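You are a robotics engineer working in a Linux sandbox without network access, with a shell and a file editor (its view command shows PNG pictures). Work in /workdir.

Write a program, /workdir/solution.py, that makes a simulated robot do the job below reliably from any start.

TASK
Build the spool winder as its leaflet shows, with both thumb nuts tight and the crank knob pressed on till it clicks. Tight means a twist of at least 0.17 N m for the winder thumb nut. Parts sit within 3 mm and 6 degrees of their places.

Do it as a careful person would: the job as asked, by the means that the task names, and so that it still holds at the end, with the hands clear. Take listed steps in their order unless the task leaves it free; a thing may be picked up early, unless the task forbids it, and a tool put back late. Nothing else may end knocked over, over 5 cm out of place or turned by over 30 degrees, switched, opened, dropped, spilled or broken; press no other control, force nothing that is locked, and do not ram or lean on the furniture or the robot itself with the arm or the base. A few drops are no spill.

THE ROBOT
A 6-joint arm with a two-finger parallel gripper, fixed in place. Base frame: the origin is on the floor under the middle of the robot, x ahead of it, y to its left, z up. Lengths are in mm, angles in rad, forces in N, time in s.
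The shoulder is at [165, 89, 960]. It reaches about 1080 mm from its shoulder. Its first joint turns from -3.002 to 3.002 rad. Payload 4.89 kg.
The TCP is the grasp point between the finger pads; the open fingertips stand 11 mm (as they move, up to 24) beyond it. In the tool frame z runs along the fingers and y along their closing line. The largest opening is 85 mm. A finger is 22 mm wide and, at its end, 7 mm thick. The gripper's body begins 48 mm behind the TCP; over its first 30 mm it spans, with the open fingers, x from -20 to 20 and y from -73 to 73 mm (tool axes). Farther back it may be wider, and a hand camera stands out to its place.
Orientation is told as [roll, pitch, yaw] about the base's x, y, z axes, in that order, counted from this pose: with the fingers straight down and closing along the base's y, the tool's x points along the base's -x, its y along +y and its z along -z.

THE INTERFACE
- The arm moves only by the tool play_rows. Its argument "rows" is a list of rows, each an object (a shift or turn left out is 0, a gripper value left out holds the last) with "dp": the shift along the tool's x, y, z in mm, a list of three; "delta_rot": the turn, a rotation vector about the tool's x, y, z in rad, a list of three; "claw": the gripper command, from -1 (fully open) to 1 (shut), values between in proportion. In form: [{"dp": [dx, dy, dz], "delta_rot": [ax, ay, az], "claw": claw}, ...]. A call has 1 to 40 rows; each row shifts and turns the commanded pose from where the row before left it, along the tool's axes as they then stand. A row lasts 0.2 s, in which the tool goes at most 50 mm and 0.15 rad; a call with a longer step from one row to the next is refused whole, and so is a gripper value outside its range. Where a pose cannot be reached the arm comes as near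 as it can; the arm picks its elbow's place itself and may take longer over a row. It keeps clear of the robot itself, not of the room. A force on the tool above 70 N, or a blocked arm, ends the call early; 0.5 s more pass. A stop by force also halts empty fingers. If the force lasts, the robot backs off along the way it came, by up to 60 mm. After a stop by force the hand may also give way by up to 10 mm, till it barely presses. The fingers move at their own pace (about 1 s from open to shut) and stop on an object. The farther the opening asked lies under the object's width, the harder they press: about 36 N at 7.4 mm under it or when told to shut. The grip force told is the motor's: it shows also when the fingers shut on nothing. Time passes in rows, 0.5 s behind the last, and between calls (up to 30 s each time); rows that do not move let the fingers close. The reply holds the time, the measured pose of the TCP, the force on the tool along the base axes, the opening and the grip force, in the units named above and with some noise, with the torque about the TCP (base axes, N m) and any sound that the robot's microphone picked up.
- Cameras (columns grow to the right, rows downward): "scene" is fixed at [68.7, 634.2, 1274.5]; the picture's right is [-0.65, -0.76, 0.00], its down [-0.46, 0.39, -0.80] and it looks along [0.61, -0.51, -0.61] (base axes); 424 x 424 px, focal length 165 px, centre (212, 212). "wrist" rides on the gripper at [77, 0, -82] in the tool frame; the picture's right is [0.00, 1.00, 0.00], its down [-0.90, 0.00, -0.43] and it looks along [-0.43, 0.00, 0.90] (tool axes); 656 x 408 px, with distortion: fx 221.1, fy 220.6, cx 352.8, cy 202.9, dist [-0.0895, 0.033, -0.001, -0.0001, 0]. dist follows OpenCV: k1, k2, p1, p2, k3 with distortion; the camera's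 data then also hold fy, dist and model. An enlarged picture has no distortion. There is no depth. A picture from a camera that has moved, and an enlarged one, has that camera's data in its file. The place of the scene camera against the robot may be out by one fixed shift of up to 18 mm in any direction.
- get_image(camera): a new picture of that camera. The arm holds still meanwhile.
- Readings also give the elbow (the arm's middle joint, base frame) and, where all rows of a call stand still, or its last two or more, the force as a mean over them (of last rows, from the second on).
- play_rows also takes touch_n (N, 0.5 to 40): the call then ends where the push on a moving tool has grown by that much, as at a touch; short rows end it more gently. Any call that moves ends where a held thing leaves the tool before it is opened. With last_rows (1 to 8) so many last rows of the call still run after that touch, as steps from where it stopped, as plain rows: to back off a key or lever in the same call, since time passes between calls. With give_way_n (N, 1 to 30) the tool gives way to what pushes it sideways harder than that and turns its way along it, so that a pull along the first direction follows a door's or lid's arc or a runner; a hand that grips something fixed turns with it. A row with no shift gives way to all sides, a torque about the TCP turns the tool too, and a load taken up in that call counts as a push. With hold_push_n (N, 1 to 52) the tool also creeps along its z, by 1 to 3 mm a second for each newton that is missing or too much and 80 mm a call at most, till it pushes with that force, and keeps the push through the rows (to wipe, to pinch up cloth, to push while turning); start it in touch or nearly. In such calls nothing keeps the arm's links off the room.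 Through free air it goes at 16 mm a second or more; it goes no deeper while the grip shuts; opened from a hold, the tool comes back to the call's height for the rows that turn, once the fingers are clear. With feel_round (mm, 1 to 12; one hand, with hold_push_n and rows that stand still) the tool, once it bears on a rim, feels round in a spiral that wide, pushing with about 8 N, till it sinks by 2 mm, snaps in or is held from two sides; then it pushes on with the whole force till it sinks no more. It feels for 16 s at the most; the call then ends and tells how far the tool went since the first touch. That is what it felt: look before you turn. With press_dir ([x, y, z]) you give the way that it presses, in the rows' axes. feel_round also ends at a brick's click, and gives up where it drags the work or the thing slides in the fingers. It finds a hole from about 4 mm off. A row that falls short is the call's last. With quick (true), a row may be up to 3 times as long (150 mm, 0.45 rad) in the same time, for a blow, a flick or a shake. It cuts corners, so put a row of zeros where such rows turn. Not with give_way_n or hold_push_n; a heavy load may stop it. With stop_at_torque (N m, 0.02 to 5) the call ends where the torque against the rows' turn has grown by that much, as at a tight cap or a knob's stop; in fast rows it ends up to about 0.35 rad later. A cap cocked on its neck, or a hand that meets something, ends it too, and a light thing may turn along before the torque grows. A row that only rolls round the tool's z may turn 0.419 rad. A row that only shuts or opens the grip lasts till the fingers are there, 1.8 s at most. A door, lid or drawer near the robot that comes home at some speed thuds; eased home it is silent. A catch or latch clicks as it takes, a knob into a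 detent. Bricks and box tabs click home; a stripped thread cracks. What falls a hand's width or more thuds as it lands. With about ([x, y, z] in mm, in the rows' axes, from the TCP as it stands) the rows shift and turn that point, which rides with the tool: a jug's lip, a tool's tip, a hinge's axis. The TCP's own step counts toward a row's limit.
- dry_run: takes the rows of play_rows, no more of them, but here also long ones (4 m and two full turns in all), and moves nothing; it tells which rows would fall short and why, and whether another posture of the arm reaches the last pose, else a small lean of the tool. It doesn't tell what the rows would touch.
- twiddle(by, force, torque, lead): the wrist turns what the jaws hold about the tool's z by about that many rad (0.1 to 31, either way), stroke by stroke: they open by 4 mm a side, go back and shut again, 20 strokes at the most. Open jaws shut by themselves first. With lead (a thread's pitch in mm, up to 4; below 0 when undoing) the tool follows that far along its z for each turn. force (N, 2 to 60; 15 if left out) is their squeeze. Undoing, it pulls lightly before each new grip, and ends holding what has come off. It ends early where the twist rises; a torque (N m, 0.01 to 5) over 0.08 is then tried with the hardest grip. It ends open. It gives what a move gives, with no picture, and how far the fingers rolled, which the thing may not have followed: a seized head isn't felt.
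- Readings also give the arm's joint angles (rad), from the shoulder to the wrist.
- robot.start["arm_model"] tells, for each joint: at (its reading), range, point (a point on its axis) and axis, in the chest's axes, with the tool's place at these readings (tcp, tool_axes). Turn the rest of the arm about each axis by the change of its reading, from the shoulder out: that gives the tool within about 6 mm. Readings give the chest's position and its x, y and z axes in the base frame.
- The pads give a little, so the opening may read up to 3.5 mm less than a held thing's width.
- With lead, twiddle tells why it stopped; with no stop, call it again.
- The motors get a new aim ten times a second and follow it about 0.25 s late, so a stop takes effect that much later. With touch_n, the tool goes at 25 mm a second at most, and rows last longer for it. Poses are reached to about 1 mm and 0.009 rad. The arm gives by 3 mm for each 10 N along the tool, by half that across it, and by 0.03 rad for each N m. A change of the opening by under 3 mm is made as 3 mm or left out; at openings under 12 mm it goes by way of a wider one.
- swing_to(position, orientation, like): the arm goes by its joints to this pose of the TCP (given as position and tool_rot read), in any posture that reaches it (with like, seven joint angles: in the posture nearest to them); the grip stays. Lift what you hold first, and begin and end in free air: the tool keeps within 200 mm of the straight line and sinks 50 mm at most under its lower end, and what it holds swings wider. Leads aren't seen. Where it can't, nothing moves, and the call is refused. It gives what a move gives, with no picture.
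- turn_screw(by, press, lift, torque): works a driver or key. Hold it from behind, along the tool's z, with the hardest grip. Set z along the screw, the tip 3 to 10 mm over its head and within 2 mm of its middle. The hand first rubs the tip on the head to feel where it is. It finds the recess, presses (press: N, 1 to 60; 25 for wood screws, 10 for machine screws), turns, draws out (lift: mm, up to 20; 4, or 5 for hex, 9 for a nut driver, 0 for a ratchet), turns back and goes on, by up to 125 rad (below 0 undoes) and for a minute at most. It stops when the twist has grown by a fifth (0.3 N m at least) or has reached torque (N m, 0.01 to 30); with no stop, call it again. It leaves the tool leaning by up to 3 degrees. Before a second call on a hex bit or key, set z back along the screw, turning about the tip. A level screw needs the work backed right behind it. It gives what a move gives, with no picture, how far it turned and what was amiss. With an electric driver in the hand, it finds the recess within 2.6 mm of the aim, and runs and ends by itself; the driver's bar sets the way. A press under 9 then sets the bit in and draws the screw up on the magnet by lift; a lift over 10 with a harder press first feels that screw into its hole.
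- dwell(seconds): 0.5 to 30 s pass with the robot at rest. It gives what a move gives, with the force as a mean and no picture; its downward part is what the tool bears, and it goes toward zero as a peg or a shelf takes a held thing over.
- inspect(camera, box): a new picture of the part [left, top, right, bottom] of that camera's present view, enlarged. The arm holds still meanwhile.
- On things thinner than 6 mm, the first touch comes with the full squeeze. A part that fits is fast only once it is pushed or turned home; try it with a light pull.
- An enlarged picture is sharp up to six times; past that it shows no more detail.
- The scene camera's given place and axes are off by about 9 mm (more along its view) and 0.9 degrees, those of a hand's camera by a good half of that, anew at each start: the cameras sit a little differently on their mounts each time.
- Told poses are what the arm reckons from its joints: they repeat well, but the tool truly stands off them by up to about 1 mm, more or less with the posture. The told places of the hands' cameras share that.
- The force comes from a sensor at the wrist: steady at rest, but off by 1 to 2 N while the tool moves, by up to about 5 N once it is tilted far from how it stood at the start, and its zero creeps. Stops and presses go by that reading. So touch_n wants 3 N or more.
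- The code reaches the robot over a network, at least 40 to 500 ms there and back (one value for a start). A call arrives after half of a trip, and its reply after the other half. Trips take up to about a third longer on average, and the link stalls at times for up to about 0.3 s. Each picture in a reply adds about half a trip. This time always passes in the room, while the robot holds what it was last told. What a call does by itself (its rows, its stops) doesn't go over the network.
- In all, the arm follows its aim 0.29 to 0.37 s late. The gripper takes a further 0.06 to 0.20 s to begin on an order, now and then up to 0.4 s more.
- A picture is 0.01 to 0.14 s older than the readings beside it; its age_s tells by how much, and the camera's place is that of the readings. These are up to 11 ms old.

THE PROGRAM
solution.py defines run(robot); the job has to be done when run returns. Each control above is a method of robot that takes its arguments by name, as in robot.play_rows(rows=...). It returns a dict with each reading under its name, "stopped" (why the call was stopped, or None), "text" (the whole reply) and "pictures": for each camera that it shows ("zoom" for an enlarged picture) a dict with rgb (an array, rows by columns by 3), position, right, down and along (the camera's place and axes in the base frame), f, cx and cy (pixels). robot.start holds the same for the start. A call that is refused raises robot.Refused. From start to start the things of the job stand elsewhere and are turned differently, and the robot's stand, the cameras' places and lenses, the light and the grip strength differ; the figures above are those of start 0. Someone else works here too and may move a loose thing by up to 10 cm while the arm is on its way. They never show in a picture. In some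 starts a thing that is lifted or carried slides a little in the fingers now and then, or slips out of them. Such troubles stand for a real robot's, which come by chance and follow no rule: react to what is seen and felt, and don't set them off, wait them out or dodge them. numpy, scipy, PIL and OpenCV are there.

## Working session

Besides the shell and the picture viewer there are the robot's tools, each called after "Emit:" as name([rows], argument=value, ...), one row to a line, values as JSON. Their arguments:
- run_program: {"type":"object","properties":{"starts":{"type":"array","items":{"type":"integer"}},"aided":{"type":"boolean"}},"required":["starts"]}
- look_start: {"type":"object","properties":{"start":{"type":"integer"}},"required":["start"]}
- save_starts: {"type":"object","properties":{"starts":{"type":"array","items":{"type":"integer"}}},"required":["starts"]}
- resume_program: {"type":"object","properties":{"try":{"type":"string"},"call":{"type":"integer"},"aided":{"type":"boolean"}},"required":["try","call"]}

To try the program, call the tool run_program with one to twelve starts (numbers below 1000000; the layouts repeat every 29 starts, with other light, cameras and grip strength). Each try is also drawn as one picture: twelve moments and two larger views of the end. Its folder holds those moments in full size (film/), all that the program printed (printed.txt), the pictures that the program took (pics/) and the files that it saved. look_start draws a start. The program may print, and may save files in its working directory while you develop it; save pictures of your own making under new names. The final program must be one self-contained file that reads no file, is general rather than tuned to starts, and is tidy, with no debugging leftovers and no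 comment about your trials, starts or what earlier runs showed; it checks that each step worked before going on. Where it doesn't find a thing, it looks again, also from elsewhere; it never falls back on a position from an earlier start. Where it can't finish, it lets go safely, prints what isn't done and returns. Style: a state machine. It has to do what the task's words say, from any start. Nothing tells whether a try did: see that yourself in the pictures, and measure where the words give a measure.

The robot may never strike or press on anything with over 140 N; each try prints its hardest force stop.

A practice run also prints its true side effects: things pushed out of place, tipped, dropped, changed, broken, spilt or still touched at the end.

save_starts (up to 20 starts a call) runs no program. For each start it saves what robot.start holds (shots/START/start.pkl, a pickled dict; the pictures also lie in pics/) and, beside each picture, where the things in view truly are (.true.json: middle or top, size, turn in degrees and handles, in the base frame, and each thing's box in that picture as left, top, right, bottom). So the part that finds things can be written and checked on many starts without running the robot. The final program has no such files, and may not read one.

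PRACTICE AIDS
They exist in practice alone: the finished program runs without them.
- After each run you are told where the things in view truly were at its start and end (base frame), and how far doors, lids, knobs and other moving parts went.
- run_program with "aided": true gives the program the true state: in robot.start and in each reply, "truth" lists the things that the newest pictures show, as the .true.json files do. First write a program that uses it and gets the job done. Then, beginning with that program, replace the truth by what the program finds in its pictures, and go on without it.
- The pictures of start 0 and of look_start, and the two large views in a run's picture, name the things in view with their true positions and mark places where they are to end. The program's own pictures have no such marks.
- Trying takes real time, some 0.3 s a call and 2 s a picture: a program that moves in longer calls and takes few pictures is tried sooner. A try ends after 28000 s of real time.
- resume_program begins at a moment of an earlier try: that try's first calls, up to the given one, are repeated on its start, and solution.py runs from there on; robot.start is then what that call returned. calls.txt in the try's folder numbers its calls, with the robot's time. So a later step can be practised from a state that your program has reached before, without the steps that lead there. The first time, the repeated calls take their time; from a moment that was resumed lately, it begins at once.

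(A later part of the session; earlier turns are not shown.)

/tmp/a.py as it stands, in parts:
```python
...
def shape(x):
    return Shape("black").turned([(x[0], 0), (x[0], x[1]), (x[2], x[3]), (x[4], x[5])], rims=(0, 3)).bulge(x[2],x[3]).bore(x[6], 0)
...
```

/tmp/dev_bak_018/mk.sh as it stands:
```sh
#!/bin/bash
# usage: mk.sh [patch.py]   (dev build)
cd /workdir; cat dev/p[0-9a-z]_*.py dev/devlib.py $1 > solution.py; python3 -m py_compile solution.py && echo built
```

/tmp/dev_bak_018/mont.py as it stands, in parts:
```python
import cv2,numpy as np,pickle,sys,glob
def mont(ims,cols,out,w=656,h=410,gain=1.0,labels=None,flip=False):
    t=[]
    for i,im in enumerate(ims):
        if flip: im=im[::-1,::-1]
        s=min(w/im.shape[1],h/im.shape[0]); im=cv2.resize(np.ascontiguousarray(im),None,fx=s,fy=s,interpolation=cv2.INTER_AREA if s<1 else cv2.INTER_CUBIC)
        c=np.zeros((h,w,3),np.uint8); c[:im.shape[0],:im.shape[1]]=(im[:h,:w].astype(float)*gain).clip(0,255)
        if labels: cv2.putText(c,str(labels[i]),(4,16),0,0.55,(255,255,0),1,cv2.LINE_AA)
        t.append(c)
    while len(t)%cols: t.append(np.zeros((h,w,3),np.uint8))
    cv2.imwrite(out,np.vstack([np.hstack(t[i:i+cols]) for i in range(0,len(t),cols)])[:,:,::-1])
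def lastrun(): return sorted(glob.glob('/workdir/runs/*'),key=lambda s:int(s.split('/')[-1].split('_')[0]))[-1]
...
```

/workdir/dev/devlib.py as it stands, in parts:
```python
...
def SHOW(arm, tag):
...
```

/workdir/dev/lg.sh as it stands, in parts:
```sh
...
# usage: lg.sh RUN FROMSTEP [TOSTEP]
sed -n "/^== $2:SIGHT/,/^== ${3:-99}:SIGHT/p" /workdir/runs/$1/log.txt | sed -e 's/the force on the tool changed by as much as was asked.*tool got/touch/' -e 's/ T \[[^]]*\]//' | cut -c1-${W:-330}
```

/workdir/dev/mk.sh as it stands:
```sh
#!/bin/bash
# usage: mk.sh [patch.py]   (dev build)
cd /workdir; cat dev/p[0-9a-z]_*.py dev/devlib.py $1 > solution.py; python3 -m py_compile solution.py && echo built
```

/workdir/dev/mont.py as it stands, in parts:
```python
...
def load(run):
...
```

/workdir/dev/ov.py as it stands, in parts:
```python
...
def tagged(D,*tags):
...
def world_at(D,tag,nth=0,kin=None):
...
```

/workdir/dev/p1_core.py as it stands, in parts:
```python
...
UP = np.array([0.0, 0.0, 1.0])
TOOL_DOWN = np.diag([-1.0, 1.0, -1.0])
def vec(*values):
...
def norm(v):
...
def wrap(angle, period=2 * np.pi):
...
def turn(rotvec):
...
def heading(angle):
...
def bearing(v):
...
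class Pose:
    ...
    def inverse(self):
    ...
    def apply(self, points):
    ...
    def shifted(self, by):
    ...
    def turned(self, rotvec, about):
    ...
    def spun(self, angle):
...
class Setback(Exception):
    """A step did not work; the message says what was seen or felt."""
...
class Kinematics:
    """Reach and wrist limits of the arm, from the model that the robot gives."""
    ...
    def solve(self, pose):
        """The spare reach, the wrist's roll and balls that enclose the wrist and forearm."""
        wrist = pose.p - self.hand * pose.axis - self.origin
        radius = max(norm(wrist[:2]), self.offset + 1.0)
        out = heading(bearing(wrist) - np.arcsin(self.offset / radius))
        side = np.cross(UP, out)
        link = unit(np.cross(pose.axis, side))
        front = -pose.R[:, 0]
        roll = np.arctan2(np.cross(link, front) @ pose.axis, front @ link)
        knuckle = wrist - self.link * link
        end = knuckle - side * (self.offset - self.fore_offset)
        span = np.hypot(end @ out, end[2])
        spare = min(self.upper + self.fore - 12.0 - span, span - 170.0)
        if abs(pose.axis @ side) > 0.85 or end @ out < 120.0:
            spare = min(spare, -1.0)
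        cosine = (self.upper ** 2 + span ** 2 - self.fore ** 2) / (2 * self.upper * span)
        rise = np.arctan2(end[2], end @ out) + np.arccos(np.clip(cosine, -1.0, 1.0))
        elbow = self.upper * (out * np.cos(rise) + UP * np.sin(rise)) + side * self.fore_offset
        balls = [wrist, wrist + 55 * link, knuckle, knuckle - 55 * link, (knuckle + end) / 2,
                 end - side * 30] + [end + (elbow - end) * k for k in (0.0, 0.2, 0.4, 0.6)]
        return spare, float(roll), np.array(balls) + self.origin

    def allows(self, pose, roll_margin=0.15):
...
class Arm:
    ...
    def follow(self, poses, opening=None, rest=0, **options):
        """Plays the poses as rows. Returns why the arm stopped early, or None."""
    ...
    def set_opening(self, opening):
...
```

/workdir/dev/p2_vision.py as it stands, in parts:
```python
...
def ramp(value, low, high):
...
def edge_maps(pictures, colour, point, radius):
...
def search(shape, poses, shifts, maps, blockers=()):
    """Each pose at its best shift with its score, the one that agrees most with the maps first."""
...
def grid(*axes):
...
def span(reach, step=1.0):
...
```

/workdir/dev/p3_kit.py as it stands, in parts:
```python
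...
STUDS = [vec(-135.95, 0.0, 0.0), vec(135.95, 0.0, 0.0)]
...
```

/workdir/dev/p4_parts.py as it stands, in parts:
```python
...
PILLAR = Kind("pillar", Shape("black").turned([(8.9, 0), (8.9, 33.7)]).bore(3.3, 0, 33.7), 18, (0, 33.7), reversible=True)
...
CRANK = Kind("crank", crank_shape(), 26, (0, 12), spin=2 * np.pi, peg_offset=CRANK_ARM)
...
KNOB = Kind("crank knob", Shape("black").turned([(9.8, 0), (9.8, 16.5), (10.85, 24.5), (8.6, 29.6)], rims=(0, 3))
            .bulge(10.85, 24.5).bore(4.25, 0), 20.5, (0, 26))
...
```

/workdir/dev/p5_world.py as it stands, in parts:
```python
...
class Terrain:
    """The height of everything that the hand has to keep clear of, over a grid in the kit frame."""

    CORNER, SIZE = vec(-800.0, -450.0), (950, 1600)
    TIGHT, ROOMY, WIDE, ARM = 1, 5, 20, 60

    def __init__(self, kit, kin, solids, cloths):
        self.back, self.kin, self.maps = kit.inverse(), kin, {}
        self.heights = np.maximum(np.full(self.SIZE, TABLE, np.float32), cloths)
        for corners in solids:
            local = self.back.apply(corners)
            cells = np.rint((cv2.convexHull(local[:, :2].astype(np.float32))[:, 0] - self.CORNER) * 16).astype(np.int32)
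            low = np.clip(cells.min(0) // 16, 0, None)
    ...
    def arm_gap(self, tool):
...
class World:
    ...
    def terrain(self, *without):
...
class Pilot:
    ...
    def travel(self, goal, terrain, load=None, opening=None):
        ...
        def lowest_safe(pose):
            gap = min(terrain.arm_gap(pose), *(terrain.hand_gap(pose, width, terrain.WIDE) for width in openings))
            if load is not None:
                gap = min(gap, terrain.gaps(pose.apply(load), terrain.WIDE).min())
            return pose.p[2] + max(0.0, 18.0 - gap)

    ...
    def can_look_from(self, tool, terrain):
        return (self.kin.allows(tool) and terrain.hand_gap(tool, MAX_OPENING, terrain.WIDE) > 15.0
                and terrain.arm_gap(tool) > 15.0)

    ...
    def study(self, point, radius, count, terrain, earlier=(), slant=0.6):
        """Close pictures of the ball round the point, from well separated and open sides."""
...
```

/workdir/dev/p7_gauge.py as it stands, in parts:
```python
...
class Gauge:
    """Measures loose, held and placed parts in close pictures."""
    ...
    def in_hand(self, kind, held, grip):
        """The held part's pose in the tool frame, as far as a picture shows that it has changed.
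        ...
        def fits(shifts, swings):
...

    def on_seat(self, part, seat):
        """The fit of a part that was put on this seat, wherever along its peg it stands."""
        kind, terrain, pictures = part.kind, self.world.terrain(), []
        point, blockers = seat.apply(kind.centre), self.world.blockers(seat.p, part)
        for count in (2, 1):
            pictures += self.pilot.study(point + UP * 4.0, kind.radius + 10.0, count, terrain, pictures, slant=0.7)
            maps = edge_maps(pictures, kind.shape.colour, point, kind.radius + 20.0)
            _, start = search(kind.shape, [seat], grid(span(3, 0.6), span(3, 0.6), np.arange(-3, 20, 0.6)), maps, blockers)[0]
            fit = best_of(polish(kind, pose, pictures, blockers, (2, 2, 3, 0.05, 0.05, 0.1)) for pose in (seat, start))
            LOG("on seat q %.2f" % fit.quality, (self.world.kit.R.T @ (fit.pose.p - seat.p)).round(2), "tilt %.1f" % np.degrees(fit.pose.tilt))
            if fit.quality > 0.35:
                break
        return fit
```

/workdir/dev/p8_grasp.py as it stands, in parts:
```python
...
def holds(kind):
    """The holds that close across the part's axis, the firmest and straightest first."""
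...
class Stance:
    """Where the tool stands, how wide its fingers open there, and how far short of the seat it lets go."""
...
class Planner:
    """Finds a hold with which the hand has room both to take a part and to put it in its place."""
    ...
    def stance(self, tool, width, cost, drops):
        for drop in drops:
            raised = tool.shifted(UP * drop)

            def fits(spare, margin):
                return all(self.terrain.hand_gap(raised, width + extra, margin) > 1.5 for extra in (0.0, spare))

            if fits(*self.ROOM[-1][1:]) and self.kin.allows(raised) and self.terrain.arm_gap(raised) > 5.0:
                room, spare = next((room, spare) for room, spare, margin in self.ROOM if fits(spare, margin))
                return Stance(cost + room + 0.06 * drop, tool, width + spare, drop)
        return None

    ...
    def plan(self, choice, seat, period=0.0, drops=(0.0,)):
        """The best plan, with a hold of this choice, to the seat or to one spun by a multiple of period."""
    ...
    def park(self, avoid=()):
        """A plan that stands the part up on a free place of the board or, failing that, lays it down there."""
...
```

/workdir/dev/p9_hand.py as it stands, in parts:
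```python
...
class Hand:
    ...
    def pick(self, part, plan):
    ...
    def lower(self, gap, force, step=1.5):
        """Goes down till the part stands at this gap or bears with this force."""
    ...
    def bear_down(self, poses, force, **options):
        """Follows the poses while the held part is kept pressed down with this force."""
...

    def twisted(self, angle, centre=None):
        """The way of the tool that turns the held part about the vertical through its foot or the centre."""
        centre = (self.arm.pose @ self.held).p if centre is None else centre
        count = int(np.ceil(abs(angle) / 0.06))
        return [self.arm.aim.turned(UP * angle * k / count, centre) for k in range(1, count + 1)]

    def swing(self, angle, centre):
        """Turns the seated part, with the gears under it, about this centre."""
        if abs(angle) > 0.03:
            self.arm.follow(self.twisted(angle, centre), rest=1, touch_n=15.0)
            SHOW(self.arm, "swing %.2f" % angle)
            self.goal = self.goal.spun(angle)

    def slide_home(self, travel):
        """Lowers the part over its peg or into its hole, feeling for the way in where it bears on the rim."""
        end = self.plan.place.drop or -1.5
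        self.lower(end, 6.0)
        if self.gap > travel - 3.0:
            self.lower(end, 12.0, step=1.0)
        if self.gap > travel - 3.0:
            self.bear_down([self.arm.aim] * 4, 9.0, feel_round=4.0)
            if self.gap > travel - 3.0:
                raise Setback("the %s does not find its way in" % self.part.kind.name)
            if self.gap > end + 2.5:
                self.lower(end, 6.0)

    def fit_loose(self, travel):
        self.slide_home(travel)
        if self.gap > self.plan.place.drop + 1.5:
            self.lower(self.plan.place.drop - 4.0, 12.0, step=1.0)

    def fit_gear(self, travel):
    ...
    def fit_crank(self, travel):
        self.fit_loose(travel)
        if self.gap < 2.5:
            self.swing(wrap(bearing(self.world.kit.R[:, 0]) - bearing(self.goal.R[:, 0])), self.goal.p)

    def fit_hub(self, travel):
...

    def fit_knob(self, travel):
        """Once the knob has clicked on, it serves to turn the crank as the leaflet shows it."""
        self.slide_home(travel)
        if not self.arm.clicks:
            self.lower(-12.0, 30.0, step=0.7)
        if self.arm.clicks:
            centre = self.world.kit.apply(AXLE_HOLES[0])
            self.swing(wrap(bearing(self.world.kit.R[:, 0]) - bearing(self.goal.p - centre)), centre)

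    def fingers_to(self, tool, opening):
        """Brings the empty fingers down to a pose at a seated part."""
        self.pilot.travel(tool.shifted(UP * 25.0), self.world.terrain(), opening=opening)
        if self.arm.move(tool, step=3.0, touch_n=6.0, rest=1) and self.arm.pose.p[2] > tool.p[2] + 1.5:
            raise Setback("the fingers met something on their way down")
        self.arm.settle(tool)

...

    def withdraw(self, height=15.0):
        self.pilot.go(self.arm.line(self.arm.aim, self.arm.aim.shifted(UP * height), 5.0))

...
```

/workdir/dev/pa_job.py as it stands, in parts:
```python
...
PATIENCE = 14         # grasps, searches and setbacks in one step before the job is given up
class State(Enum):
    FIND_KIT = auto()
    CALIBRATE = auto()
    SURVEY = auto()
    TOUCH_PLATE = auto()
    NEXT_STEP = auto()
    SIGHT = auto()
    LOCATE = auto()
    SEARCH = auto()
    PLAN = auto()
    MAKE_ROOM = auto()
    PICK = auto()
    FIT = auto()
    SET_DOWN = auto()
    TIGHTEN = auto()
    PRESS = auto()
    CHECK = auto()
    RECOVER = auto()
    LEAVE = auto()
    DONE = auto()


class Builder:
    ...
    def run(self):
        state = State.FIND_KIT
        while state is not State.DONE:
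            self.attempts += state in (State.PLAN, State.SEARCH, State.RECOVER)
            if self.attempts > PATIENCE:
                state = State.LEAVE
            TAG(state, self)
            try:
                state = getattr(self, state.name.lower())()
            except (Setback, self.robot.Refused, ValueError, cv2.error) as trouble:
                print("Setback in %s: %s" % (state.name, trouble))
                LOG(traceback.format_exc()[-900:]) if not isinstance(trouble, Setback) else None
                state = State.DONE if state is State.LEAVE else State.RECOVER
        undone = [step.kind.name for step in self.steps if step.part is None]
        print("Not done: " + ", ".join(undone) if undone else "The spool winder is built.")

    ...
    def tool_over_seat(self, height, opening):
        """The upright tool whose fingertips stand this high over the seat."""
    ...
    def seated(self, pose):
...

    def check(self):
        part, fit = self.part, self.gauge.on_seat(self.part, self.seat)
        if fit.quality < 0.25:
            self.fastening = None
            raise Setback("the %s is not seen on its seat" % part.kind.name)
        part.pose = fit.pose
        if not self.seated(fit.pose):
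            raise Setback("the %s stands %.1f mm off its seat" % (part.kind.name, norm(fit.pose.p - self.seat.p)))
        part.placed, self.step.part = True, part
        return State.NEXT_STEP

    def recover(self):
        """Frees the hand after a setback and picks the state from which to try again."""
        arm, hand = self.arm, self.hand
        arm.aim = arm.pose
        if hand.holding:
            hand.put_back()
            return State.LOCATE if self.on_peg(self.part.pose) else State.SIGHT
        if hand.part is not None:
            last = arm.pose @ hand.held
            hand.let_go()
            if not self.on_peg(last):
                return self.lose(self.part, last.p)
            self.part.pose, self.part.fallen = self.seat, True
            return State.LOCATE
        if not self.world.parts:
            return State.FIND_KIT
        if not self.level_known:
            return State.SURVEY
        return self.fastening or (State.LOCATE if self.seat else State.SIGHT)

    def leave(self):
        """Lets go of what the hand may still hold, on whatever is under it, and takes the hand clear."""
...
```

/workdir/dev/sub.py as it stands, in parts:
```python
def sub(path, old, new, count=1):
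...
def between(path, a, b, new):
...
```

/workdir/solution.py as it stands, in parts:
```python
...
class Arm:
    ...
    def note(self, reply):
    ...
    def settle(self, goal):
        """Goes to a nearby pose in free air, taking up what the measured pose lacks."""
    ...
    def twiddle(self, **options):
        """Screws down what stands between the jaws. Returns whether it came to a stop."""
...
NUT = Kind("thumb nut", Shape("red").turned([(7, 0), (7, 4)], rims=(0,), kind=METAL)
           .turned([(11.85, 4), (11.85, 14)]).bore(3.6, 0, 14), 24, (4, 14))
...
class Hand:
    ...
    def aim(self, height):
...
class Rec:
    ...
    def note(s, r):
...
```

View /tmp/v.png

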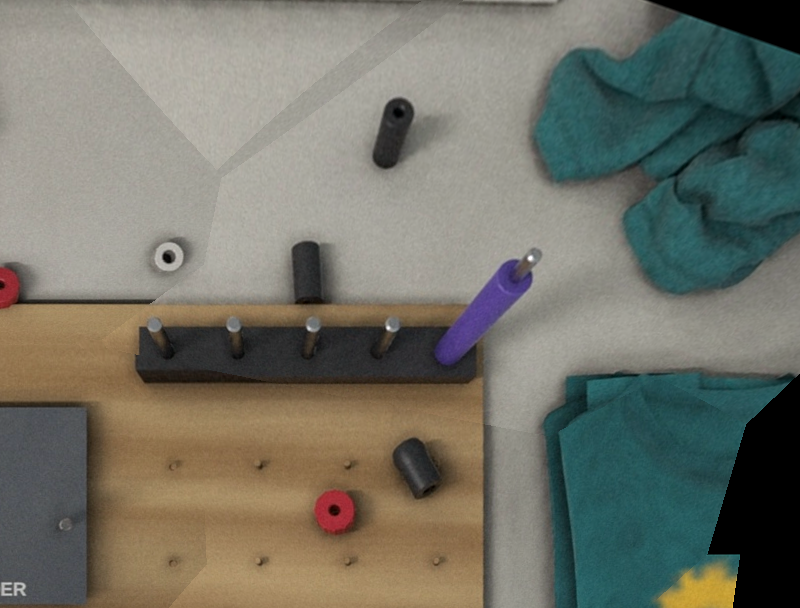

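```bash
cd /workdir; for s in 1 2 4 6; do grep -h "twists\|finish\|twiddle" runs/022_start$s/log.txt | sed -e 's/ F \[[^]]*\]//' -e 's/ T \[[^]]*\]//' | cut -c1-150; echo; done; sed -n '/^class Arm/,/^class Picture/p' dev/p1_core.py
```

```text
   twiddle from 5.5 to 2.0 op 35.7 t 1014.5 fingers rolled: 18.5 | strokes: 7
   twiddle from 3.0 to 2.0 op 35.7 t 1091.3 fingers rolled: 18.5 | strokes: 7
   twiddle from 0.5 to 0.8 op 35.7 t 1118.6 fingers rolled: 0.681 | strokes: 2 | stopped: the twist at the wrist rose to the torque asked for
twists [0.0, 0.24, 0.27] rest -0.01 op 23.5
   twiddle from 5.6 to 2.9 op 35.7 t 1247.1 fingers rolled: 18.5 | strokes: 7
   twiddle from 3.1 to 0.4 op 35.7 t 1322.2 fingers rolled: 18.5 | strokes: 7
   twiddle from 0.6 to 1.2 op 35.7 t 1349.0 fingers rolled: 1.047 | strokes: 2 | stopped: the twist at the wrist rose to the torque asked for
twists [0.0, 0.16, 0.21, 0.23, 0.31] rest 0.0 op 23.5

   twiddle from 4.5 to 2.5 op 35.6 t 1065.4 fingers rolled: 18.675 | strokes: 7
   twiddle from 2.0 to -0.4 op 35.9 t 1142.7 fingers rolled: 18.675 | strokes: 7
   twiddle from 0.0 to 0.1 op 35.9 t 1197.3 fingers rolled: 4.765 | strokes: 5 | stopped: the twist at the wrist rose to the torque asked for
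twists [0.0, 0.12, 0.14, 0.13, 0.2, 0.2, 0.17, 0.2, 0.22] rest 0.0 op 23.9
   finish op 35.6 t 1222.5 fingers rolled: 2.496 | strokes: 2
twists [0.0, 0.08, 0.09, 0.1, 0.15, 0.18, 0.17, 0.18, 0.13] rest 0.0 op 23.9
   finish op 35.6 t 1254.1 fingers rolled: 2.496 | strokes: 2
twists [0.0, 0.16, 0.06, 0.12, 0.12, 0.16, 0.17, 0.18, 0.26] rest -0.02 op 23.7
   twiddle from 4.5 to 2.2 op 35.6 t 1397.7 fingers rolled: 18.5 | strokes: 7
   twiddle from 2.0 to -0.3 op 35.6 t 1472.8 fingers rolled: 18.5 | strokes: 7
   twiddle from 0.0 to 0.2 op 35.6 t 1514.5 fingers rolled: 4.363 | strokes: 4 | stopped: the twist at the wrist rose to the torque asked for
twists [0.0, 0.16, 0.19, 0.2, 0.18, 0.19, 0.18, 0.16, 0.09] rest 0.01 op 23.9
   finish op 35.9 t 1542.9 fingers rolled: 2.496 | strokes: 2
twists [0.0, 0.13, 0.16, 0.16, 0.17, 0.23, 0.16, 0.18, 0.14] rest 0.02 op 23.9
   finish op 35.9 t 1575.7 fingers rolled: 2.496 | strokes: 2
twists [0.0, 0.14, 0.19, 0.21, 0.2, 0.25, 0.25, 0.17, 0.22] rest 0.0 op 23.9

   twiddle from 5.5 to 3.1 op 35.6 t 1128.1 fingers rolled: 18.5 | strokes: 7
   twiddle from 3.0 to 0.5 op 35.6 t 1204.2 fingers rolled: 18.5 | strokes: 7
   twiddle from 0.5 to 0.8 op 35.6 t 1243.4 fingers rolled: 2.827 | strokes: 4 | stopped: the twist at the wrist rose to the torque asked for
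twists [0.0, 0.24, 0.25, 0.28] rest 0.0 op 23.5
   twiddle from 4.1 to 1.6 op 35.6 t 1378.3 fingers rolled: 18.5 | strokes: 7
   twiddle from 1.6 to -1.0 op 35.6 t 1454.0 fingers rolled: 18.5 | strokes: 7
   twiddle from 0.0 to -0.4 op 35.6 t 1483.3 fingers rolled: 1.466 | strokes: 3 | stopped: the twist at the wrist rose to the torque asked for
twists [0.0, 0.24, 0.31] rest -0.01 op 24.0

   twiddle from 5.4 to 2.2 op 35.7 t 1022.1 fingers rolled: 18.675 | strokes: 7
   twiddle from 2.9 to 1.2 op 35.7 t 1099.3 fingers rolled: 18.675 | strokes: 7
   twiddle from 0.4 to -0.1 op 36.0 t 1132.3 fingers rolled: 1.379 | strokes: 2 | stopped: the twist at the wrist rose to the torque asked for
twists [0.0, 0.16, 0.17, 0.15, 0.13, 0.11, 0.07, 0.11, 0.12] rest 0.0 op 23.5
   finish op 36.0 t 1161.9 fingers rolled: 0.96 | strokes: 2 | stopped: the twist at the wrist rose to the torque asked for
twists [0.0, 0.19, 0.16, 0.11, 0.13, 0.18, 0.11, 0.13, 0.09] rest 0.0 op 23.5
   finish op 35.7 t 1186.0 fingers rolled: 2.496 | strokes: 2
twists [0.0, 0.25, 0.26] rest -0.03 op 24.1
   twiddle from 5.3 to 3.5 op 36.0 t 1322.6 fingers rolled: 18.5 | strokes: 7
   twiddle from 2.8 to -0.1 op 35.7 t 1398.9 fingers rolled: 18.5 | strokes: 7
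   twiddle from 0.3 to 0.6 op 36.0 t 1426.3 fingers rolled: 0.75 | strokes: 2 | stopped: the twist at the wrist rose to the torque asked for
twists [0.0, 0.15, 0.16, 0.07, 0.14, 0.14, 0.16, 0.18, 0.21] rest -0.01 op 23.5
   finish op 36.0 t 1448.6 fingers rolled: 2.496 | strokes: 2
twists [0.0, 0.15, 0.22, 0.18, 0.16, 0.16, 0.13, -0.02, 0.19] rest -0.03 op 24.1
   finish op 35.7 t 1481.3 fingers rolled: 2.496 | strokes: 2
twists [0.0, 0.19, 0.2, 0.22, 0.19, 0.22, 0.17, 0.18, 0.19] rest -0.04 op 24.1

class Arm:
    """Moves the tool in the base frame and keeps track of the commanded pose."""

    def __init__(self, robot):
        self.robot = robot
        self.kin = Kinematics(robot.start)
        self.reply = robot.start
        self.aim = self.pose
        self.clicks = 0

    @property
    def pose(self):
        angles = Rotation.from_euler("xyz", self.reply["tool_rot"])
        return Pose(np.array(self.reply["position"], float), angles.as_matrix() @ TOOL_DOWN)

    @property
    def opening(self):
        return float(self.reply["opening"])

    @property
    def twist(self):
        """The torque on the tool about the vertical, in N m."""
        return float(self.reply["ft_torque"][2])

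    def note(self, reply):
        self.reply = reply
        sounds = [line for line in reply["text"].splitlines() if line.startswith("heard")]
        self.clicks += any("snap" in sound or "click" in sound for sound in sounds)

    def line(self, start, goal, step, turn_step=0.12):
        """Poses along a straight line, without the start."""
        rotvec = rotvec_of(goal.R @ start.R.T)
        count = int(max(1, np.ceil(norm(goal.p - start.p) / step), np.ceil(norm(rotvec) / turn_step)))
        return [Pose(start.p + (goal.p - start.p) * k / count, turn(rotvec * k / count) @ start.R)
                for k in range(1, count + 1)]

    def arc(self, start, goal, step=40.0):
        """Poses round the first joint, turning the wrist the way that its limits allow."""
        def coordinates(pose):
            swing = swing_between(-UP, pose.axis)
            azimuth = self.kin.azimuth(pose.p)
            roll = self.kin.solve(pose)[1]
            yaw = bearing(-(turn(-swing) @ pose.R)[:, 0])
            yaw = azimuth - roll + wrap(yaw - azimuth + roll)
            swing = turn(-UP * azimuth) @ swing
            return vec(azimuth, norm((pose.p - self.kin.origin)[:2]), pose.p[2], yaw, *swing[:2])

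        def pose_at(c):
            swing = turn(UP * c[0]) @ vec(c[4], c[5], 0.0)
            place = self.kin.origin * vec(1, 1, 0) + heading(c[0]) * c[1] + UP * c[2]
            return Pose(place, turn(swing) @ tool_rotation(c[3]))

        first, last = coordinates(start), coordinates(goal)
        count = 1
        while True:
            poses = [pose_at(first + (last - first) * k / count) for k in range(count + 1)]
            longest = max(max(norm(b.p - a.p) / step, norm(rotvec_of(b.R @ a.R.T)) / 0.13)
                          for a, b in zip(poses, poses[1:]))
            if longest <= 1.0:
                return poses[1:-1] + [goal]
            count = max(count + 1, int(count * longest))

    def follow(self, poses, opening=None, rest=0, **options):
        """Plays the poses as rows. Returns why the arm stopped early, or None."""
        poses = list(poses)
        poses += [poses[-1] if poses else self.aim] * rest
        for first in range(0, len(poses), 40):
            chunk = [self.aim] + poses[first:first + 40]
            rows = [{"dp": (a.R.T @ (b.p - a.p)).tolist(), "delta_rot": rotvec_of(a.R.T @ b.R).tolist()}
                    for a, b in zip(chunk, chunk[1:])]
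            if opening is not None:
                rows[0]["claw"] = float(np.clip(1 - 2 * opening / MAX_OPENING, -1, 1))
            self.note(self.robot.play_rows(rows=rows, **options))
            self.aim = chunk[-1]
            if self.reply["stopped"]:
                self.aim = self.pose
                return self.reply["stopped"]
        return None

    def move(self, goal, step=40.0, **options):
        return self.follow(self.line(self.aim, goal, step), **options)

    def settle(self, goal):
        """Goes to a nearby pose in free air, taking up what the measured pose lacks."""
        for _ in range(3):
            self.aim = self.pose
            if np.abs(goal.p - self.aim.p).max() < 0.6 and norm(rotvec_of(goal.R @ self.aim.R.T)) < 0.007:
                break
            stopped = self.follow(self.line(self.aim, goal, 8.0, 0.06), rest=1)
            if stopped:
                raise Setback("the arm stopped while it took aim: " + stopped)
        self.aim = self.pose

    def set_opening(self, opening):
        self.follow([self.aim], opening=opening)

    def twiddle(self, **options):
        """Screws down what stands between the jaws. Returns whether it came to a stop."""
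        self.note(self.robot.twiddle(**options))
        self.aim = self.pose
        return bool(self.reply["stopped"])


# ----------------------------------------------------------------------------- pictures

class Picture:
```

```bash
cd /workdir; cat > /tmp/b.py <<'E'
exec(open('/workdir/dev/ov.py').read())
import re
for s in (1,2,3,4,6):
    D=load('022_start%d'%s)
    C=[c for c in D['calls'] if c[1]=='13:TIGHTEN']
    ff=[float(re.search(r'finger_force: ([\d.]+)',c[5]).group(1)) for c in C]
    print(s,max(ff))
    if s==2:
        for c in C[4:22]:
            g=lambda k:(re.search(k+r': (.*)',c[5]) or [0,''])[1]
            print(c[0],c[2],g('\nforce'),g('ft_torque'),g('opening'),g('finger_force'),g('tool_rot'))
        print([t for t in D['truth'] if 'nut' in t['name']][-1])
E
python3 /tmp/b.py
```

```text
1 32.9
2 25.3
577 play_rows [0.0, 0.2, 0.6] [-0.02, -0.02, -0.02] 35.6 0.1 [-0.005, -0.007, -0.127]
578 play_rows [-0.4, 0.0, 0.1] [-0.01, -0.08, -0.01] 35.6 0.0 [-0.003, -0.007, 0.459]
579 play_rows [-0.2, 0.0, 0.5] [-0.02, -0.04, -0.02] 35.6 0.1 [0.0, 0.005, 0.469]
580 twiddle [-0.5, 0.3, 0.4] [-0.03, -0.08, -0.01] 35.9 0.1 [-0.012, 0.01, -2.485]
581 play_rows [-0.4, 0.8, 0.3] [-0.12, -0.05, 0.0] 35.9 0.1 [-0.004, 0.003, -0.124]
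582 play_rows [-0.1, 0.8, 0.7] [-0.1, -0.01, -0.03] 35.9 0.2 [0.0, 0.0, 0.466]
583 play_rows [-0.5, 0.1, 0.6] [-0.01, -0.08, -0.01] 35.9 0.1 [0.0, 0.0, 0.464]
584 play_rows [-0.1, 0.1, 0.6] [-0.02, 0.0, -0.01] 35.9 0.2 [0.0, 0.0, 0.464]
585 twiddle [-0.1, 0.6, 0.5] [-0.09, 0.0, -0.02] 35.9 0.1 [-0.002, 0.004, 1.522]
586 play_rows [-0.4, 0.6, 0.7] [-0.08, -0.06, 0.0] 35.9 0.0 [-0.002, 0.0, 0.464]
587 play_rows [0.6, -2.6, 0.6] [0.06, -0.01, -0.07] 23.7 24.4 [-0.005, -0.002, 0.464]
588 play_rows [1.8, -1.6, 0.1] [-0.14, -0.12, 0.12] 23.7 24.4 [-0.007, -0.002, 0.442]
589 play_rows [2.4, -2.0, 0.2] [-0.09, -0.05, 0.14] 23.7 24.7 [-0.004, 0.0, 0.417]
590 play_rows [2.0, -2.1, 1.0] [-0.06, -0.06, 0.13] 23.7 25.1 [-0.005, -0.002, 0.393]
591 play_rows [1.8, -2.6, 0.3] [-0.11, -0.08, 0.2] 23.7 24.8 [-0.007, -0.002, 0.361]
592 play_rows [2.0, -2.4, 0.3] [-0.08, -0.14, 0.2] 23.7 24.9 [-0.004, 0.0, 0.34]
593 play_rows [2.5, -1.3, 0.5] [-0.25, -0.09, 0.17] 23.9 24.6 [-0.007, 0.0, 0.309]
594 play_rows [2.5, -2.0, 0.9] [-0.16, -0.06, 0.2] 23.9 24.7 [-0.005, -0.007, 0.281]
{'name': 'winder thumb nut', 'centre': [524.0, 234.0, 816.0], 'size': [24.0, 24.0, 14.0], 'yaw': 76.0, 'tilt': 0, 'foot_top_z': [809.0, 823.0]}
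3 42.1
4 35.1
6 26.3
```

```bash
cd /workdir; cat > /tmp/e.py <<'E'
import sys; sys.path.insert(0,'/workdir/dev')
from sub import *
sub('p1_core.py','''        balls = [wrist, wrist + 55 * link, knuckle, knuckle - 55 * link, (knuckle + end) / 2,
                 end - side * 30] + [end + (elbow - end) * k for k in (0.0, 0.2, 0.4, 0.6)]''',
'''        balls = [wrist, wrist + 30 * link, knuckle, knuckle - 30 * link, (knuckle + end) / 2,
                 end - side * 30] + [end + (elbow - end) * k for k in (0.0, 0.15, 0.3, 0.45, 0.6)]''')
sub('p5_world.py','TIGHT, ROOMY, WIDE, ARM = 1, 5, 20, 60','TIGHT, ROOMY, WIDE, ARM = 1, 5, 20, 46')
sub('p5_world.py','gap = min(terrain.arm_gap(pose), *(','gap = min(terrain.arm_gap(pose) - 20.0, *(')
sub('p5_world.py','and terrain.arm_gap(tool) > 15.0)','and terrain.arm_gap(tool) > 40.0)')
sub('p8_grasp.py','''            if fits(*self.ROOM[-1][1:]) and self.kin.allows(raised) and self.terrain.arm_gap(raised) > 5.0:
                room, spare = next((room, spare) for room, spare, margin in self.ROOM if fits(spare, margin))
                return Stance(cost + room + 0.06 * drop, tool, width + spare, drop)''',
'''            if fits(*self.ROOM[-1][1:]) and self.kin.allows(raised) and (arm_gap := self.terrain.arm_gap(raised)) > 5.0:
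                room, spare = next((room, spare) for room, spare, margin in self.ROOM if fits(spare, margin))
                return Stance(cost + room + 0.06 * drop + ramp(arm_gap, 40.0, 0.0), tool, width + spare, drop)''')
# bridge and other loose parts: a small circle under a light push
sub('p9_hand.py','''        self.slide_home(travel)
        if self.gap > self.plan.place.drop + 1.5:
            self.lower(self.plan.place.drop - 4.0, 12.0, step=1.0)
''','''        """A part that catches on a shoulder on its way down is moved in a small circle under a light push."""
        self.slide_home(travel)
        drop = self.plan.place.drop
        for radius in (0.0, 1.0, 1.5):
            if self.gap > drop + 1.5 and radius:
                middle = self.arm.aim
                self.bear_down([middle.shifted(radius * heading(k * np.pi / 6)) for k in range(13)] + [middle], 4.0)
            if self.gap > drop + 1.5:
                self.lower(drop - 4.0, 12.0, step=1.0)
''')
between('p9_hand.py','    def fit_knob','    def fingers_to','''    def fit_knob(self, travel):
        self.slide_home(travel)
        if not self.arm.clicks:
            self.lower(-12.0, 30.0, step=0.7)

''')
between('p9_hand.py','    def swing(','    def slide_home','''    def swing(self, angle, centre):
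        """Turns the held, seated part, with the gears under it, about this centre."""
        self.arm.follow(self.twisted(angle, centre), rest=1, touch_n=15.0)
        SHOW(self.arm, "swing %.2f" % angle)

''')
sub('p9_hand.py','''        if self.gap < 2.5:
            self.swing(wrap(bearing(self.world.kit.R[:, 0]) - bearing(self.goal.R[:, 0])), self.goal.p)
''','''        angle = wrap(bearing(self.world.kit.R[:, 0]) - bearing(self.goal.R[:, 0]))
        if self.gap < 2.5 and abs(angle) > 0.05:
            self.swing(angle, self.goal.p)
            self.goal = self.goal.spun(angle)
''')
sub('p9_hand.py','''    def twisted(self, angle, centre=None):
        """The way of the tool that turns the held part about the vertical through its foot or the centre."""
''','''    def twisted(self, angle, centre=None):
        """The way of the tool that turns the held part about the vertical through its foot or the centre."""
''')
sub('p9_hand.py','''    def withdraw(self''','''    def wind(self, tool, angle, centre):
        """Takes the seated knob with the tool at this pose and turns the crank by it."""
        self.fingers_to(tool, KNOB.width + 12.0)
        self.arm.set_opening(0.0)
        self.swing(angle, centre)
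        self.arm.set_opening(KNOB.width + 12.0)

    def withdraw(self''')
sub('pa_job.py','''    CHECK = auto()
''','''    CHECK = auto()
    ALIGN = auto()
''')
between('pa_job.py','    def check(self):','    def recover','''    def check(self):
        """Looks whether the part sits in its place. The knob's place goes round with the crank."""
        part, knob = self.part, self.part.kind is KNOB
        fit = self.gauge.on_seat(part, self.seat, 14.0 if knob else 3.0)
        if fit.quality < 0.25:
            self.fastening = None
            raise Setback("the %s is not seen on its seat" % part.kind.name)
        part.pose = fit.pose
        if knob:
            crank = self.step.supports[0].part
            crank.pose = Pose(crank.pose.p, turn(UP * bearing(fit.pose.p - crank.pose.p)))
            self.seat = Pose(vec(*crank.pose.apply(CRANK.peg)[:2], self.seat.p[2]), self.seat.R)
        if not self.seated(fit.pose):
            raise Setback("the %s stands %.1f mm off its seat" % (part.kind.name, norm(fit.pose.p - self.seat.p)))
        if knob and abs(self.crank_offset) > 0.05 and self.attempts < PATIENCE - 6:
            return State.ALIGN
        part.placed, self.step.part = True, part
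        return State.NEXT_STEP

    @property
    def crank_offset(self):
        """The turn that would make the crank point along the bridge, as the leaflet shows it."""
        return wrap(bearing(self.world.kit.R[:, 0]) - bearing(self.step.supports[0].part.pose.R[:, 0]))

    def align(self):
        angle, centre = self.crank_offset, self.step.supports[0].part.pose.p
        self.hand.wind(self.tool_over_seat(8.0, KNOB.width), angle + 0.02 * np.sign(angle), centre)
        self.part.pose = self.seat = self.seat.turned(UP * angle, centre)
        self.hand.withdraw(30.0)
        return State.CHECK

''')
sub('pa_job.py','(State.PLAN, State.SEARCH, State.RECOVER)','(State.PLAN, State.SEARCH, State.ALIGN, State.RECOVER)')
sub('p7_gauge.py','''    def on_seat(self, part, seat):
        """The fit of a part that was put on this seat, wherever along its peg it stands."""''','''    def on_seat(self, part, seat, reach):
        """The fit of a part that was put on this seat, within reach of it and wherever along its peg it stands."""''')
sub('p7_gauge.py','''pictures += self.pilot.study(point + UP * 4.0, kind.radius + 10.0, count, terrain, pictures, slant=0.7)
            maps = edge_maps(pictures, kind.shape.colour, point, kind.radius + 20.0)
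            _, start = search(kind.shape, [seat], grid(span(3, 0.6), span(3, 0.6), np.arange(-3, 20, 0.6)), maps, blockers)[0]''',
'''pictures += self.pilot.study(point + UP * 4.0, kind.radius + reach + 7.0, count, terrain, pictures, slant=0.7)
            maps = edge_maps(pictures, kind.shape.colour, point, kind.radius + reach + 17.0)
            shifts = grid(span(reach, 0.6), span(reach, 0.6), np.arange(-3, 20, 0.6))
            _, start = search(kind.shape, [seat], shifts, maps, blockers)[0]''')
E
python3 /tmp/e.py && dev/mk.sh; cat > /tmp/b.py <<'E'
exec(open('/workdir/dev/ov.py').read())
import re
D=load('022_start5')
kin=Kinematics(D['snaps'][0]['start'])
for nth in (0,1):
    w=world_at(D,'11:MAKE_ROOM',nth,kin)
    pil=[p for p in w.parts if p.kind is PILLAR and not p.placed][0]
    pl=Planner(w,pil); seat=Pose(w.kit.apply(STUDS[1]),w.kit.R)
    for g in (pl.plan(holds(PILLAR),seat,0,[0,4,9,15]),pl.park()):
        print(g and (round(g.cost,2),np.degrees(g.hold.slant),pl.terrain.arm_gap(g.pick.tool),kin.solve(g.pick.tool)[:2],g.place.drop))
# knob in hand with the new model
for run in ('022_start3','022_start1','022_start4'):
    D=load(run); w=world_at(D,'18:FIT',0,kin)
    last=[s for s in D['shots'] if s['tag']=='18:PICK'][-1]; pic=[p for t,p in tagged(D,'18:FIT')][0]
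    st=[s for s in D['states'] if s[0]=='18:FIT'][0]
    pose=[Pose(p,R) for n,p,R,pl in st[2] if n==KNOB.name][0]
    c=[c for c in D['calls'] if c[1]=='18:PICK'][-2]
    v=lambda k:np.array(eval(re.search(k+r': (.*)',c[5]).group(1)))
    tool=Pose(v('position'),Rotation.from_euler('xyz',v('tool_rot')).as_matrix()@TOOL_DOWN)
    held=tool.inverse()@pose
    class G: pass
    g=G(); g.arm=G(); g.arm.pose=pic.tool; g.eye=G(); g.eye.close_up=lambda *a:pic
    Gauge.in_hand(g,KNOB,held,held.apply(UP*20.))
E
python3 /tmp/b.py; cat dev/resume.py
```

```text
built
(np.float64(2.77), np.float64(-50.0), np.float64(13.542630952001218), (np.float64(8.909617717271885), 2.698300840201271), 0)
(np.float64(2.76), np.float64(50.0), np.float64(17.54263095200122), (np.float64(9.34579955931838), -0.4432918133885221), 0.0)
(np.float64(2.8), np.float64(-50.0), np.float64(12.859405551105624), (np.float64(8.305390799236307), 2.69844686962961), 0)
(np.float64(2.79), np.float64(-50.0), np.float64(12.859405551105624), (np.float64(8.305390799236307), 2.69844686962961), 0.0)
in hand q 0.45 share 0.87 [ 0.16 -0.34  0.32] [ 0.  -1.6 -0. ]
in hand q 0.30 share 0.85 [-1.64  0.32  2.36] [ 0.1 -1.1  0. ]
in hand q 0.34 share 0.85 [-1.85  0.14  2.51] [ 0.1 -3.5  0. ]
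# usage: resume.py RUN STEP [STOP_AT]  -> builds solution.py that starts at that step's SIGHT
import sys,pickle,base64,os
D=pickle.load(open('/workdir/runs/%s/shots.pkl'%sys.argv[1],'rb'))
S=[s for s in D['snaps'] if s['step']==int(sys.argv[2])][0]
open('/tmp/snap.py','w').write('\nSNAP=%r\n'%base64.b64encode(pickle.dumps(S))+('STOP_AT=%s\n'%sys.argv[3] if len(sys.argv)>3 else ''))
os.system('/workdir/dev/mk.sh /tmp/snap.py'); print('call',S['call'])
```

```bash
cd /workdir; python3 dev/resume.py 022_start2 13 13; cat >> solution.py <<'E'

def PATCH(b):
    arm, rec = b.arm, b.robot
    def yaw():
        r = rec.inspect(camera='wrist', box=[250, 150, 450, 350]); arm.note({**arm.reply})
        t = min((t for t in r['truth'] if 'nut' in t['name']), key=lambda t: norm(np.array(t['centre']) - b.seat.p), default=None)
        return t and (t['yaw'], t['centre'][2])
    def tq(n=3):
        out = []
        for _ in range(n):
            arm.follow([arm.aim]); out.append(arm.twist)
        return np.round(out, 2).tolist()
    def tighten():
        hand, tool = b.hand, b.tool_over_seat(4.7, NUT.width)
        height = float(np.clip(b.part.pose.p[2] - b.seat.p[2], 0.0, 8.0))
        hand.fingers_to(tool.shifted(UP * height), NUT.width + 12.0)
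        for _ in range(6):
            arm.settle(tool.shifted(UP * height))
            stopped = arm.twiddle(by=31.0, force=15.0, torque=0.05, lead=1.0)
            SHOW(arm, 'tw'); print('run', yaw(), stopped)
            height = max(height - 2.5, 0.0)
            if stopped: break
        arm.settle(tool); print('rest', tq(4), yaw())
        arm.set_opening(0.0)
        for k in range(14):
            arm.follow([arm.aim.turned(-UP * 0.05, tool.p)]); a = arm.twist
            print(k, a, tq(2), yaw())
        arm.set_opening(36.0); print('slow done', yaw())
        def stroke(name, poses, **o):
            arm.settle(tool.turned(UP * 1.0, tool.p)); arm.set_opening(0.0)
            arm.follow(poses(), **o); a = arm.twist; SHOW(arm, name); t = tq(2); arm.set_opening(36.0); print(name, a, t, yaw())
        turns = lambda n, s: (lambda: [arm.aim.turned(-UP * s * k, tool.p) for k in range(1, n + 1)])
        stroke('0.05x30', turns(30, 0.05))
        stroke('0.14x14', turns(14, 0.14))
        stroke('0.14x14', turns(14, 0.14))
        arm.settle(tool); arm.twiddle(by=2.5, force=30.0, torque=0.33, lead=1.0); SHOW(arm, 'tw30'); print('tw30', yaw())
        arm.settle(tool); arm.twiddle(by=6.0, force=60.0, torque=0.5, lead=1.0); SHOW(arm, 'tw60'); print('tw60', arm.reply['finger_force'], yaw())
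        stroke('0.4x5', turns(5, 0.4))
        stroke('0.4x5', turns(5, 0.4))
        hand.withdraw()
        return State.LEAVE
    b.tighten = tighten
E
python3 -m py_compile solution.py
```

```text
built
call 548
```

Emit:
resume_program(try="022_start2", call=548, aided=true)

```text
start 2: the program ran to its end; ended at 1923 s after 519 calls; force stops 0; side effects: none; picture: runs/023_start2/film.png
truly, at the start (base frame, mm): steel axle middle [841.0, 65.0, 776.0], turned -45.0 degrees; steel axle middle [871.0, 35.0, 776.0], turned -45.0 degrees; steel axle middle [901.0, 6.0, 776.0], turned -45.0 degrees; steel axle middle [931.0, -24.0, 776.0], turned -45.0 degrees; bridge pillar middle [1002.0, 108.0, 757.0], turned 93.0 degrees; bridge pillar middle [911.0, 142.0, 757.0], turned 133.0 degrees; crank gear middle [406.0, 468.0, 779.0], turned 71.0 degrees; double gear middle [308.0, 380.0, 765.0], turned 114.0 degrees; idler gear middle [551.0, 339.0, 759.0], turned -137.0 degrees; spindle gear middle [322.0, 221.0, 773.0], turned -160.0 degrees; gear bridge middle [532.0, 49.0, 764.0], turned -45.0 degrees; winder crank middle [656.0, -132.0, 763.0], turned -45.0 degrees; spool hub middle [757.0, -124.0, 780.0], turned -141.0 degrees; guide post middle [960.0, -54.0, 810.0], turned -45.0 degrees; guide roller middle [699.0, -185.0, 757.0], turned 137.0 degrees; winder thumb nut middle [760.0, 175.0, 756.0], turned 91.0 degrees
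truly, at the end (base frame, mm): steel axle middle [608.0, 149.0, 780.0], turned -42.0 degrees; steel axle middle [649.0, 109.0, 780.0], turned -33.0 degrees; bridge pillar middle [524.0, 232.0, 782.0], turned 133.0 degrees; crank gear middle [567.0, 189.0, 795.0], turned 49.0 degrees; double gear middle [607.0, 149.0, 781.0], turned 81.0 degrees; idler gear middle [649.0, 110.0, 787.0], turned 180.0 degrees; spindle gear middle [679.0, 80.0, 801.0], turned -168.0 degrees; gear bridge middle [621.0, 136.0, 804.0], turned -44.0 degrees; winder crank middle [666.0, -138.0, 763.0], turned -45.0 degrees; spool hub middle [767.0, -131.0, 780.0], turned -142.0 degrees; guide post middle [971.0, -62.0, 810.0], turned -45.0 degrees; guide roller middle [709.0, -192.0, 757.0], turned 137.0 degrees; winder thumb nut middle [524.0, 231.0, 816.0], turned 64.0 degrees; crank knob middle [603.0, -104.0, 759.0], turned -156.0 degrees; winder base middle [631.0, 145.0, 786.0], turned -44.0 degrees; winder kit board middle [613.0, 109.0, 751.0], turned -45.0 degrees
0)
2 0.18 [0.04, 0.03] (79.0, 816.0)
3 0.18 [0.1, 0.05] (78.0, 816.0)
4 0.21 [0.17, 0.06] (78.0, 816.0)
5 0.16 [0.08, -0.01] (78.0, 816.0)
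6 0.11 [0.0, -0.03] (78.0, 816.0)
7 0.11 [0.08, -0.01] (78.0, 816.0)
8 0.14 [0.08, 0.01] (78.0, 816.0)
9 0.19 [0.07, 0.13] (78.0, 816.0)
10 0.28 [0.18, 0.14] (77.0, 816.0)
11 0.17 [0.14, 0.13] (77.0, 816.0)
12 0.26 [0.19, 0.16] (77.0, 816.0)
13 0.22 [0.11, 0.11] (77.0, 816.0)
slow done (77.0, 816.0)
0.05x30 0.15 [0.06, 0.07] (75.0, 816.0)
0.14x14 0.08 [-0.03, 0.0] (74.0, 816.0)
0.14x14 0.15 [0.03, 0.02] (74.0, 816.0)
tw30 (73.0, 816.0)
tw60 0.0 (71.0, 816.0)
0.4x5 -0.04 [-0.03, 0.01] (72.0, 816.0)
Setback in TIGHTEN: row 1 steps farther than a row can; nothing moved
run (73.0, 816.0) True
rest [-0.01, 0.0, 0.01, 0.01] (73.0, 816.0)
0 0.11 [0.08, -0.01] (73.0, 816.0)
1 0.09 [0.0, -0.02] (73.0, 816.0)
2 0.11 [-0.03, -0.12] (73.0, 816.0)
3 0.11 [0.09, -0.03] (73.0, 816.0)
4 0.19 [0.09, 0.16] (72.0, 816.0)
5 0.2 [0.15, 0.05] (72.0, 816.0)
6 0.22 [0.07, 0.05] (72.0, 816.0)
7 0.21 [0.12, 0.14] (72.0, 816.0)
8 0.16 [0.1, 0.05] (72.0, 816.0)
9 0.15 [0.02, 0.0] (72.0, 816.0)
10 0.18 [0.17, 0.11] (72.0, 816.0)
11 0.27 [0.14, 0.12] (72.0, 816.0)
12 0.34 [0.27, 0.12] (71.0, 816.0)
13 0.33 [0.21, 0.18] (71.0, 816.0)
slow done (71.0, 816.0)
0.05x30 0.09 [0.02, 0.0] (70.0, 816.0)
0.14x14 -0.09 [-0.08, -0.09] (69.0, 816.0)
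0.14x14 0.1 [0.11, -0.06] (69.0, 816.0)
tw30 (68.0, 816.0)
tw60 0.1 (67.0, 816.0)
0.4x5 0.1 [-0.06, -0.08] (67.0, 816.0)
Setback in TIGHTEN: row 1 steps farther than a row can; nothing moved
run (68.0, 816.0) True
rest [0.01, 0.01, 0.01, 0.01] (68.0, 816.0)
0 0.16 [0.13, 0.08] (68.0, 816.0)
1 0.15 [0.07, 0.08] (68.0, 816.0)
2 0.11 [0.09, -0.05] (68.0, 816.0)
3 0.07 [0.08, -0.06] (68.0, 816.0)
4 0.14 [0.02, 0.03] (68.0, 816.0)
5 0.15 [0.1, 0.05] (68.0, 816.0)
6 0.23 [0.14, 0.17] (68.0, 816.0)
7 0.19 [0.11, 0.17] (68.0, 816.0)
8 0.18 [0.11, 0.11] (68.0, 816.0)
9 0.14 [0.12, 0.05] (68.0, 816.0)
10 0.14 [0.03, 0.05] (68.0, 816.0)
11 0.14 [0.12, 0.03] (68.0, 816.0)
12 0.21 [0.11, 0.1] (68.0, 816.0)
13 0.25 [0.24, 0.15] (67.0, 816.0)
slow done (67.0, 816.0)
0.05x30 0.14 [0.17, 0.05] (66.0, 816.0)
0.14x14 0.15 [0.01, 0.02] (66.0, 816.0)
0.14x14 0.16 [-0.01, 0.07] (65.0, 816.0)
tw30 (65.0, 816.0)
tw60 0.0 (64.0, 816.0)
0.4x5 -0.07 [-0.04, 0.01] (64.0, 816.0)
0.4x5 -0.01 [0.01, -0.06] (64.0, 816.0)
Not done: thumb nut, thumb nut, crank, spool hub, guide post, crank knob, guide roller
calls 1064 pics 101 clock 1922.9 real 928
```

```bash
cd /workdir; sed -e 's/ F \[[^]]*\]//' runs/023_start2/log.txt | cut -c1-200 | sed -n '8,22p'; grep -h "   0\.\|   tw[36]" runs/023_start2/log.txt | cut -c1-220 | head -8; python3 - <<'E'
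import pickle
D=pickle.load(open('/workdir/runs/023_start2/shots.pkl','rb'))
last=None
for s in D['shots']:
    t=[(x['name'][:12],x['centre'][:2],x['yaw']) for x in s['truth'] or [] if x['name'] in('winder base',)]
    if t and t!=last: print(s['call'],t); last=t
E
```

```text
in hand q 0.48 share 0.78 [-1.1   0.79  1.31] [-0.  -1.3  0. ]
aim [ 0.05 -0.24 18.4 ]
   lower gap 4.6 T [-0.1, -0.15, -0.02] op 23.9 t 996.2 stopped in row 12: the force on the tool changed by as much as was asked; the commanded pose now lies on the row's line, as far along as the too
   tw T [0.02, 0.01, 0.0] op 35.6 t 1072.4 fingers rolled: 18.675 | strokes: 7
run (116.0, 819.0) False
   tw T [0.0, 0.01, -0.02] op 35.9 t 1156.4 fingers rolled: 18.675 | strokes: 7
run (126.0, 816.0) False
   tw T [-0.02, -0.04, -0.01] op 35.9 t 1181.3 fingers rolled: 0.017 | strokes: 2 | stopped: the twist at the wrist rose to the torque asked for
run (115.0, 816.0) True
rest [-0.02, -0.01, -0.01, -0.01] (115.0, 816.0)
0 0.03 [0.01, 0.0] (112.0, 816.0)
1 0.04 [0.02, 0.02] (110.0, 816.0)
2 0.09 [0.04, 0.03] (106.0, 816.0)
3 0.09 [0.02, 0.02] (104.0, 816.0)
4 0.08 [0.01, 0.04] (101.0, 816.0)
in hand q 0.48 share 0.78 [-1.1   0.79  1.31] [-0.  -1.3  0. ]
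   tw F [-0.1 -0.   0.9] T [0.02, 0.01, 0.0] op 35.6 t 1072.4 fingers rolled: 18.675 | strokes: 7
   0.05x30 F [-0.9 -2.7  1.3] T [-0.11, -0.01, 0.21] op 23.9 t 1245.3 
   0.14x14 F [-0.1  0.3  0.5] T [-0.1, -0.01, 0.16] op 23.9 t 1259.4 
   0.14x14 F [-1.3 -2.   0.9] T [-0.06, 0.05, 0.18] op 23.9 t 1277.3 
   tw30 F [-0.1  0.7  1.1] T [-0.1, -0.04, 0.0] op 35.9 t 1301.0 fingers rolled: 1.082 | strokes: 2 | stopped: the twist at the wrist rose to the torque asked for
   tw60 F [-0.2  0.3  0.5] T [-0.04, -0.04, 0.0] op 35.9 t 1326.7 fingers rolled: 6.004 | strokes: 3
   0.4x5 F [-3.5  8.1  2.8] T [0.03, -0.01, 0.08] op 23.9 t 1334.8 out of reach, approached as far as the arm can: row 1 (row 1: joint 6 at its end (1 is at the shoulder); short by 2.0 mm and 0.401 rad)
```

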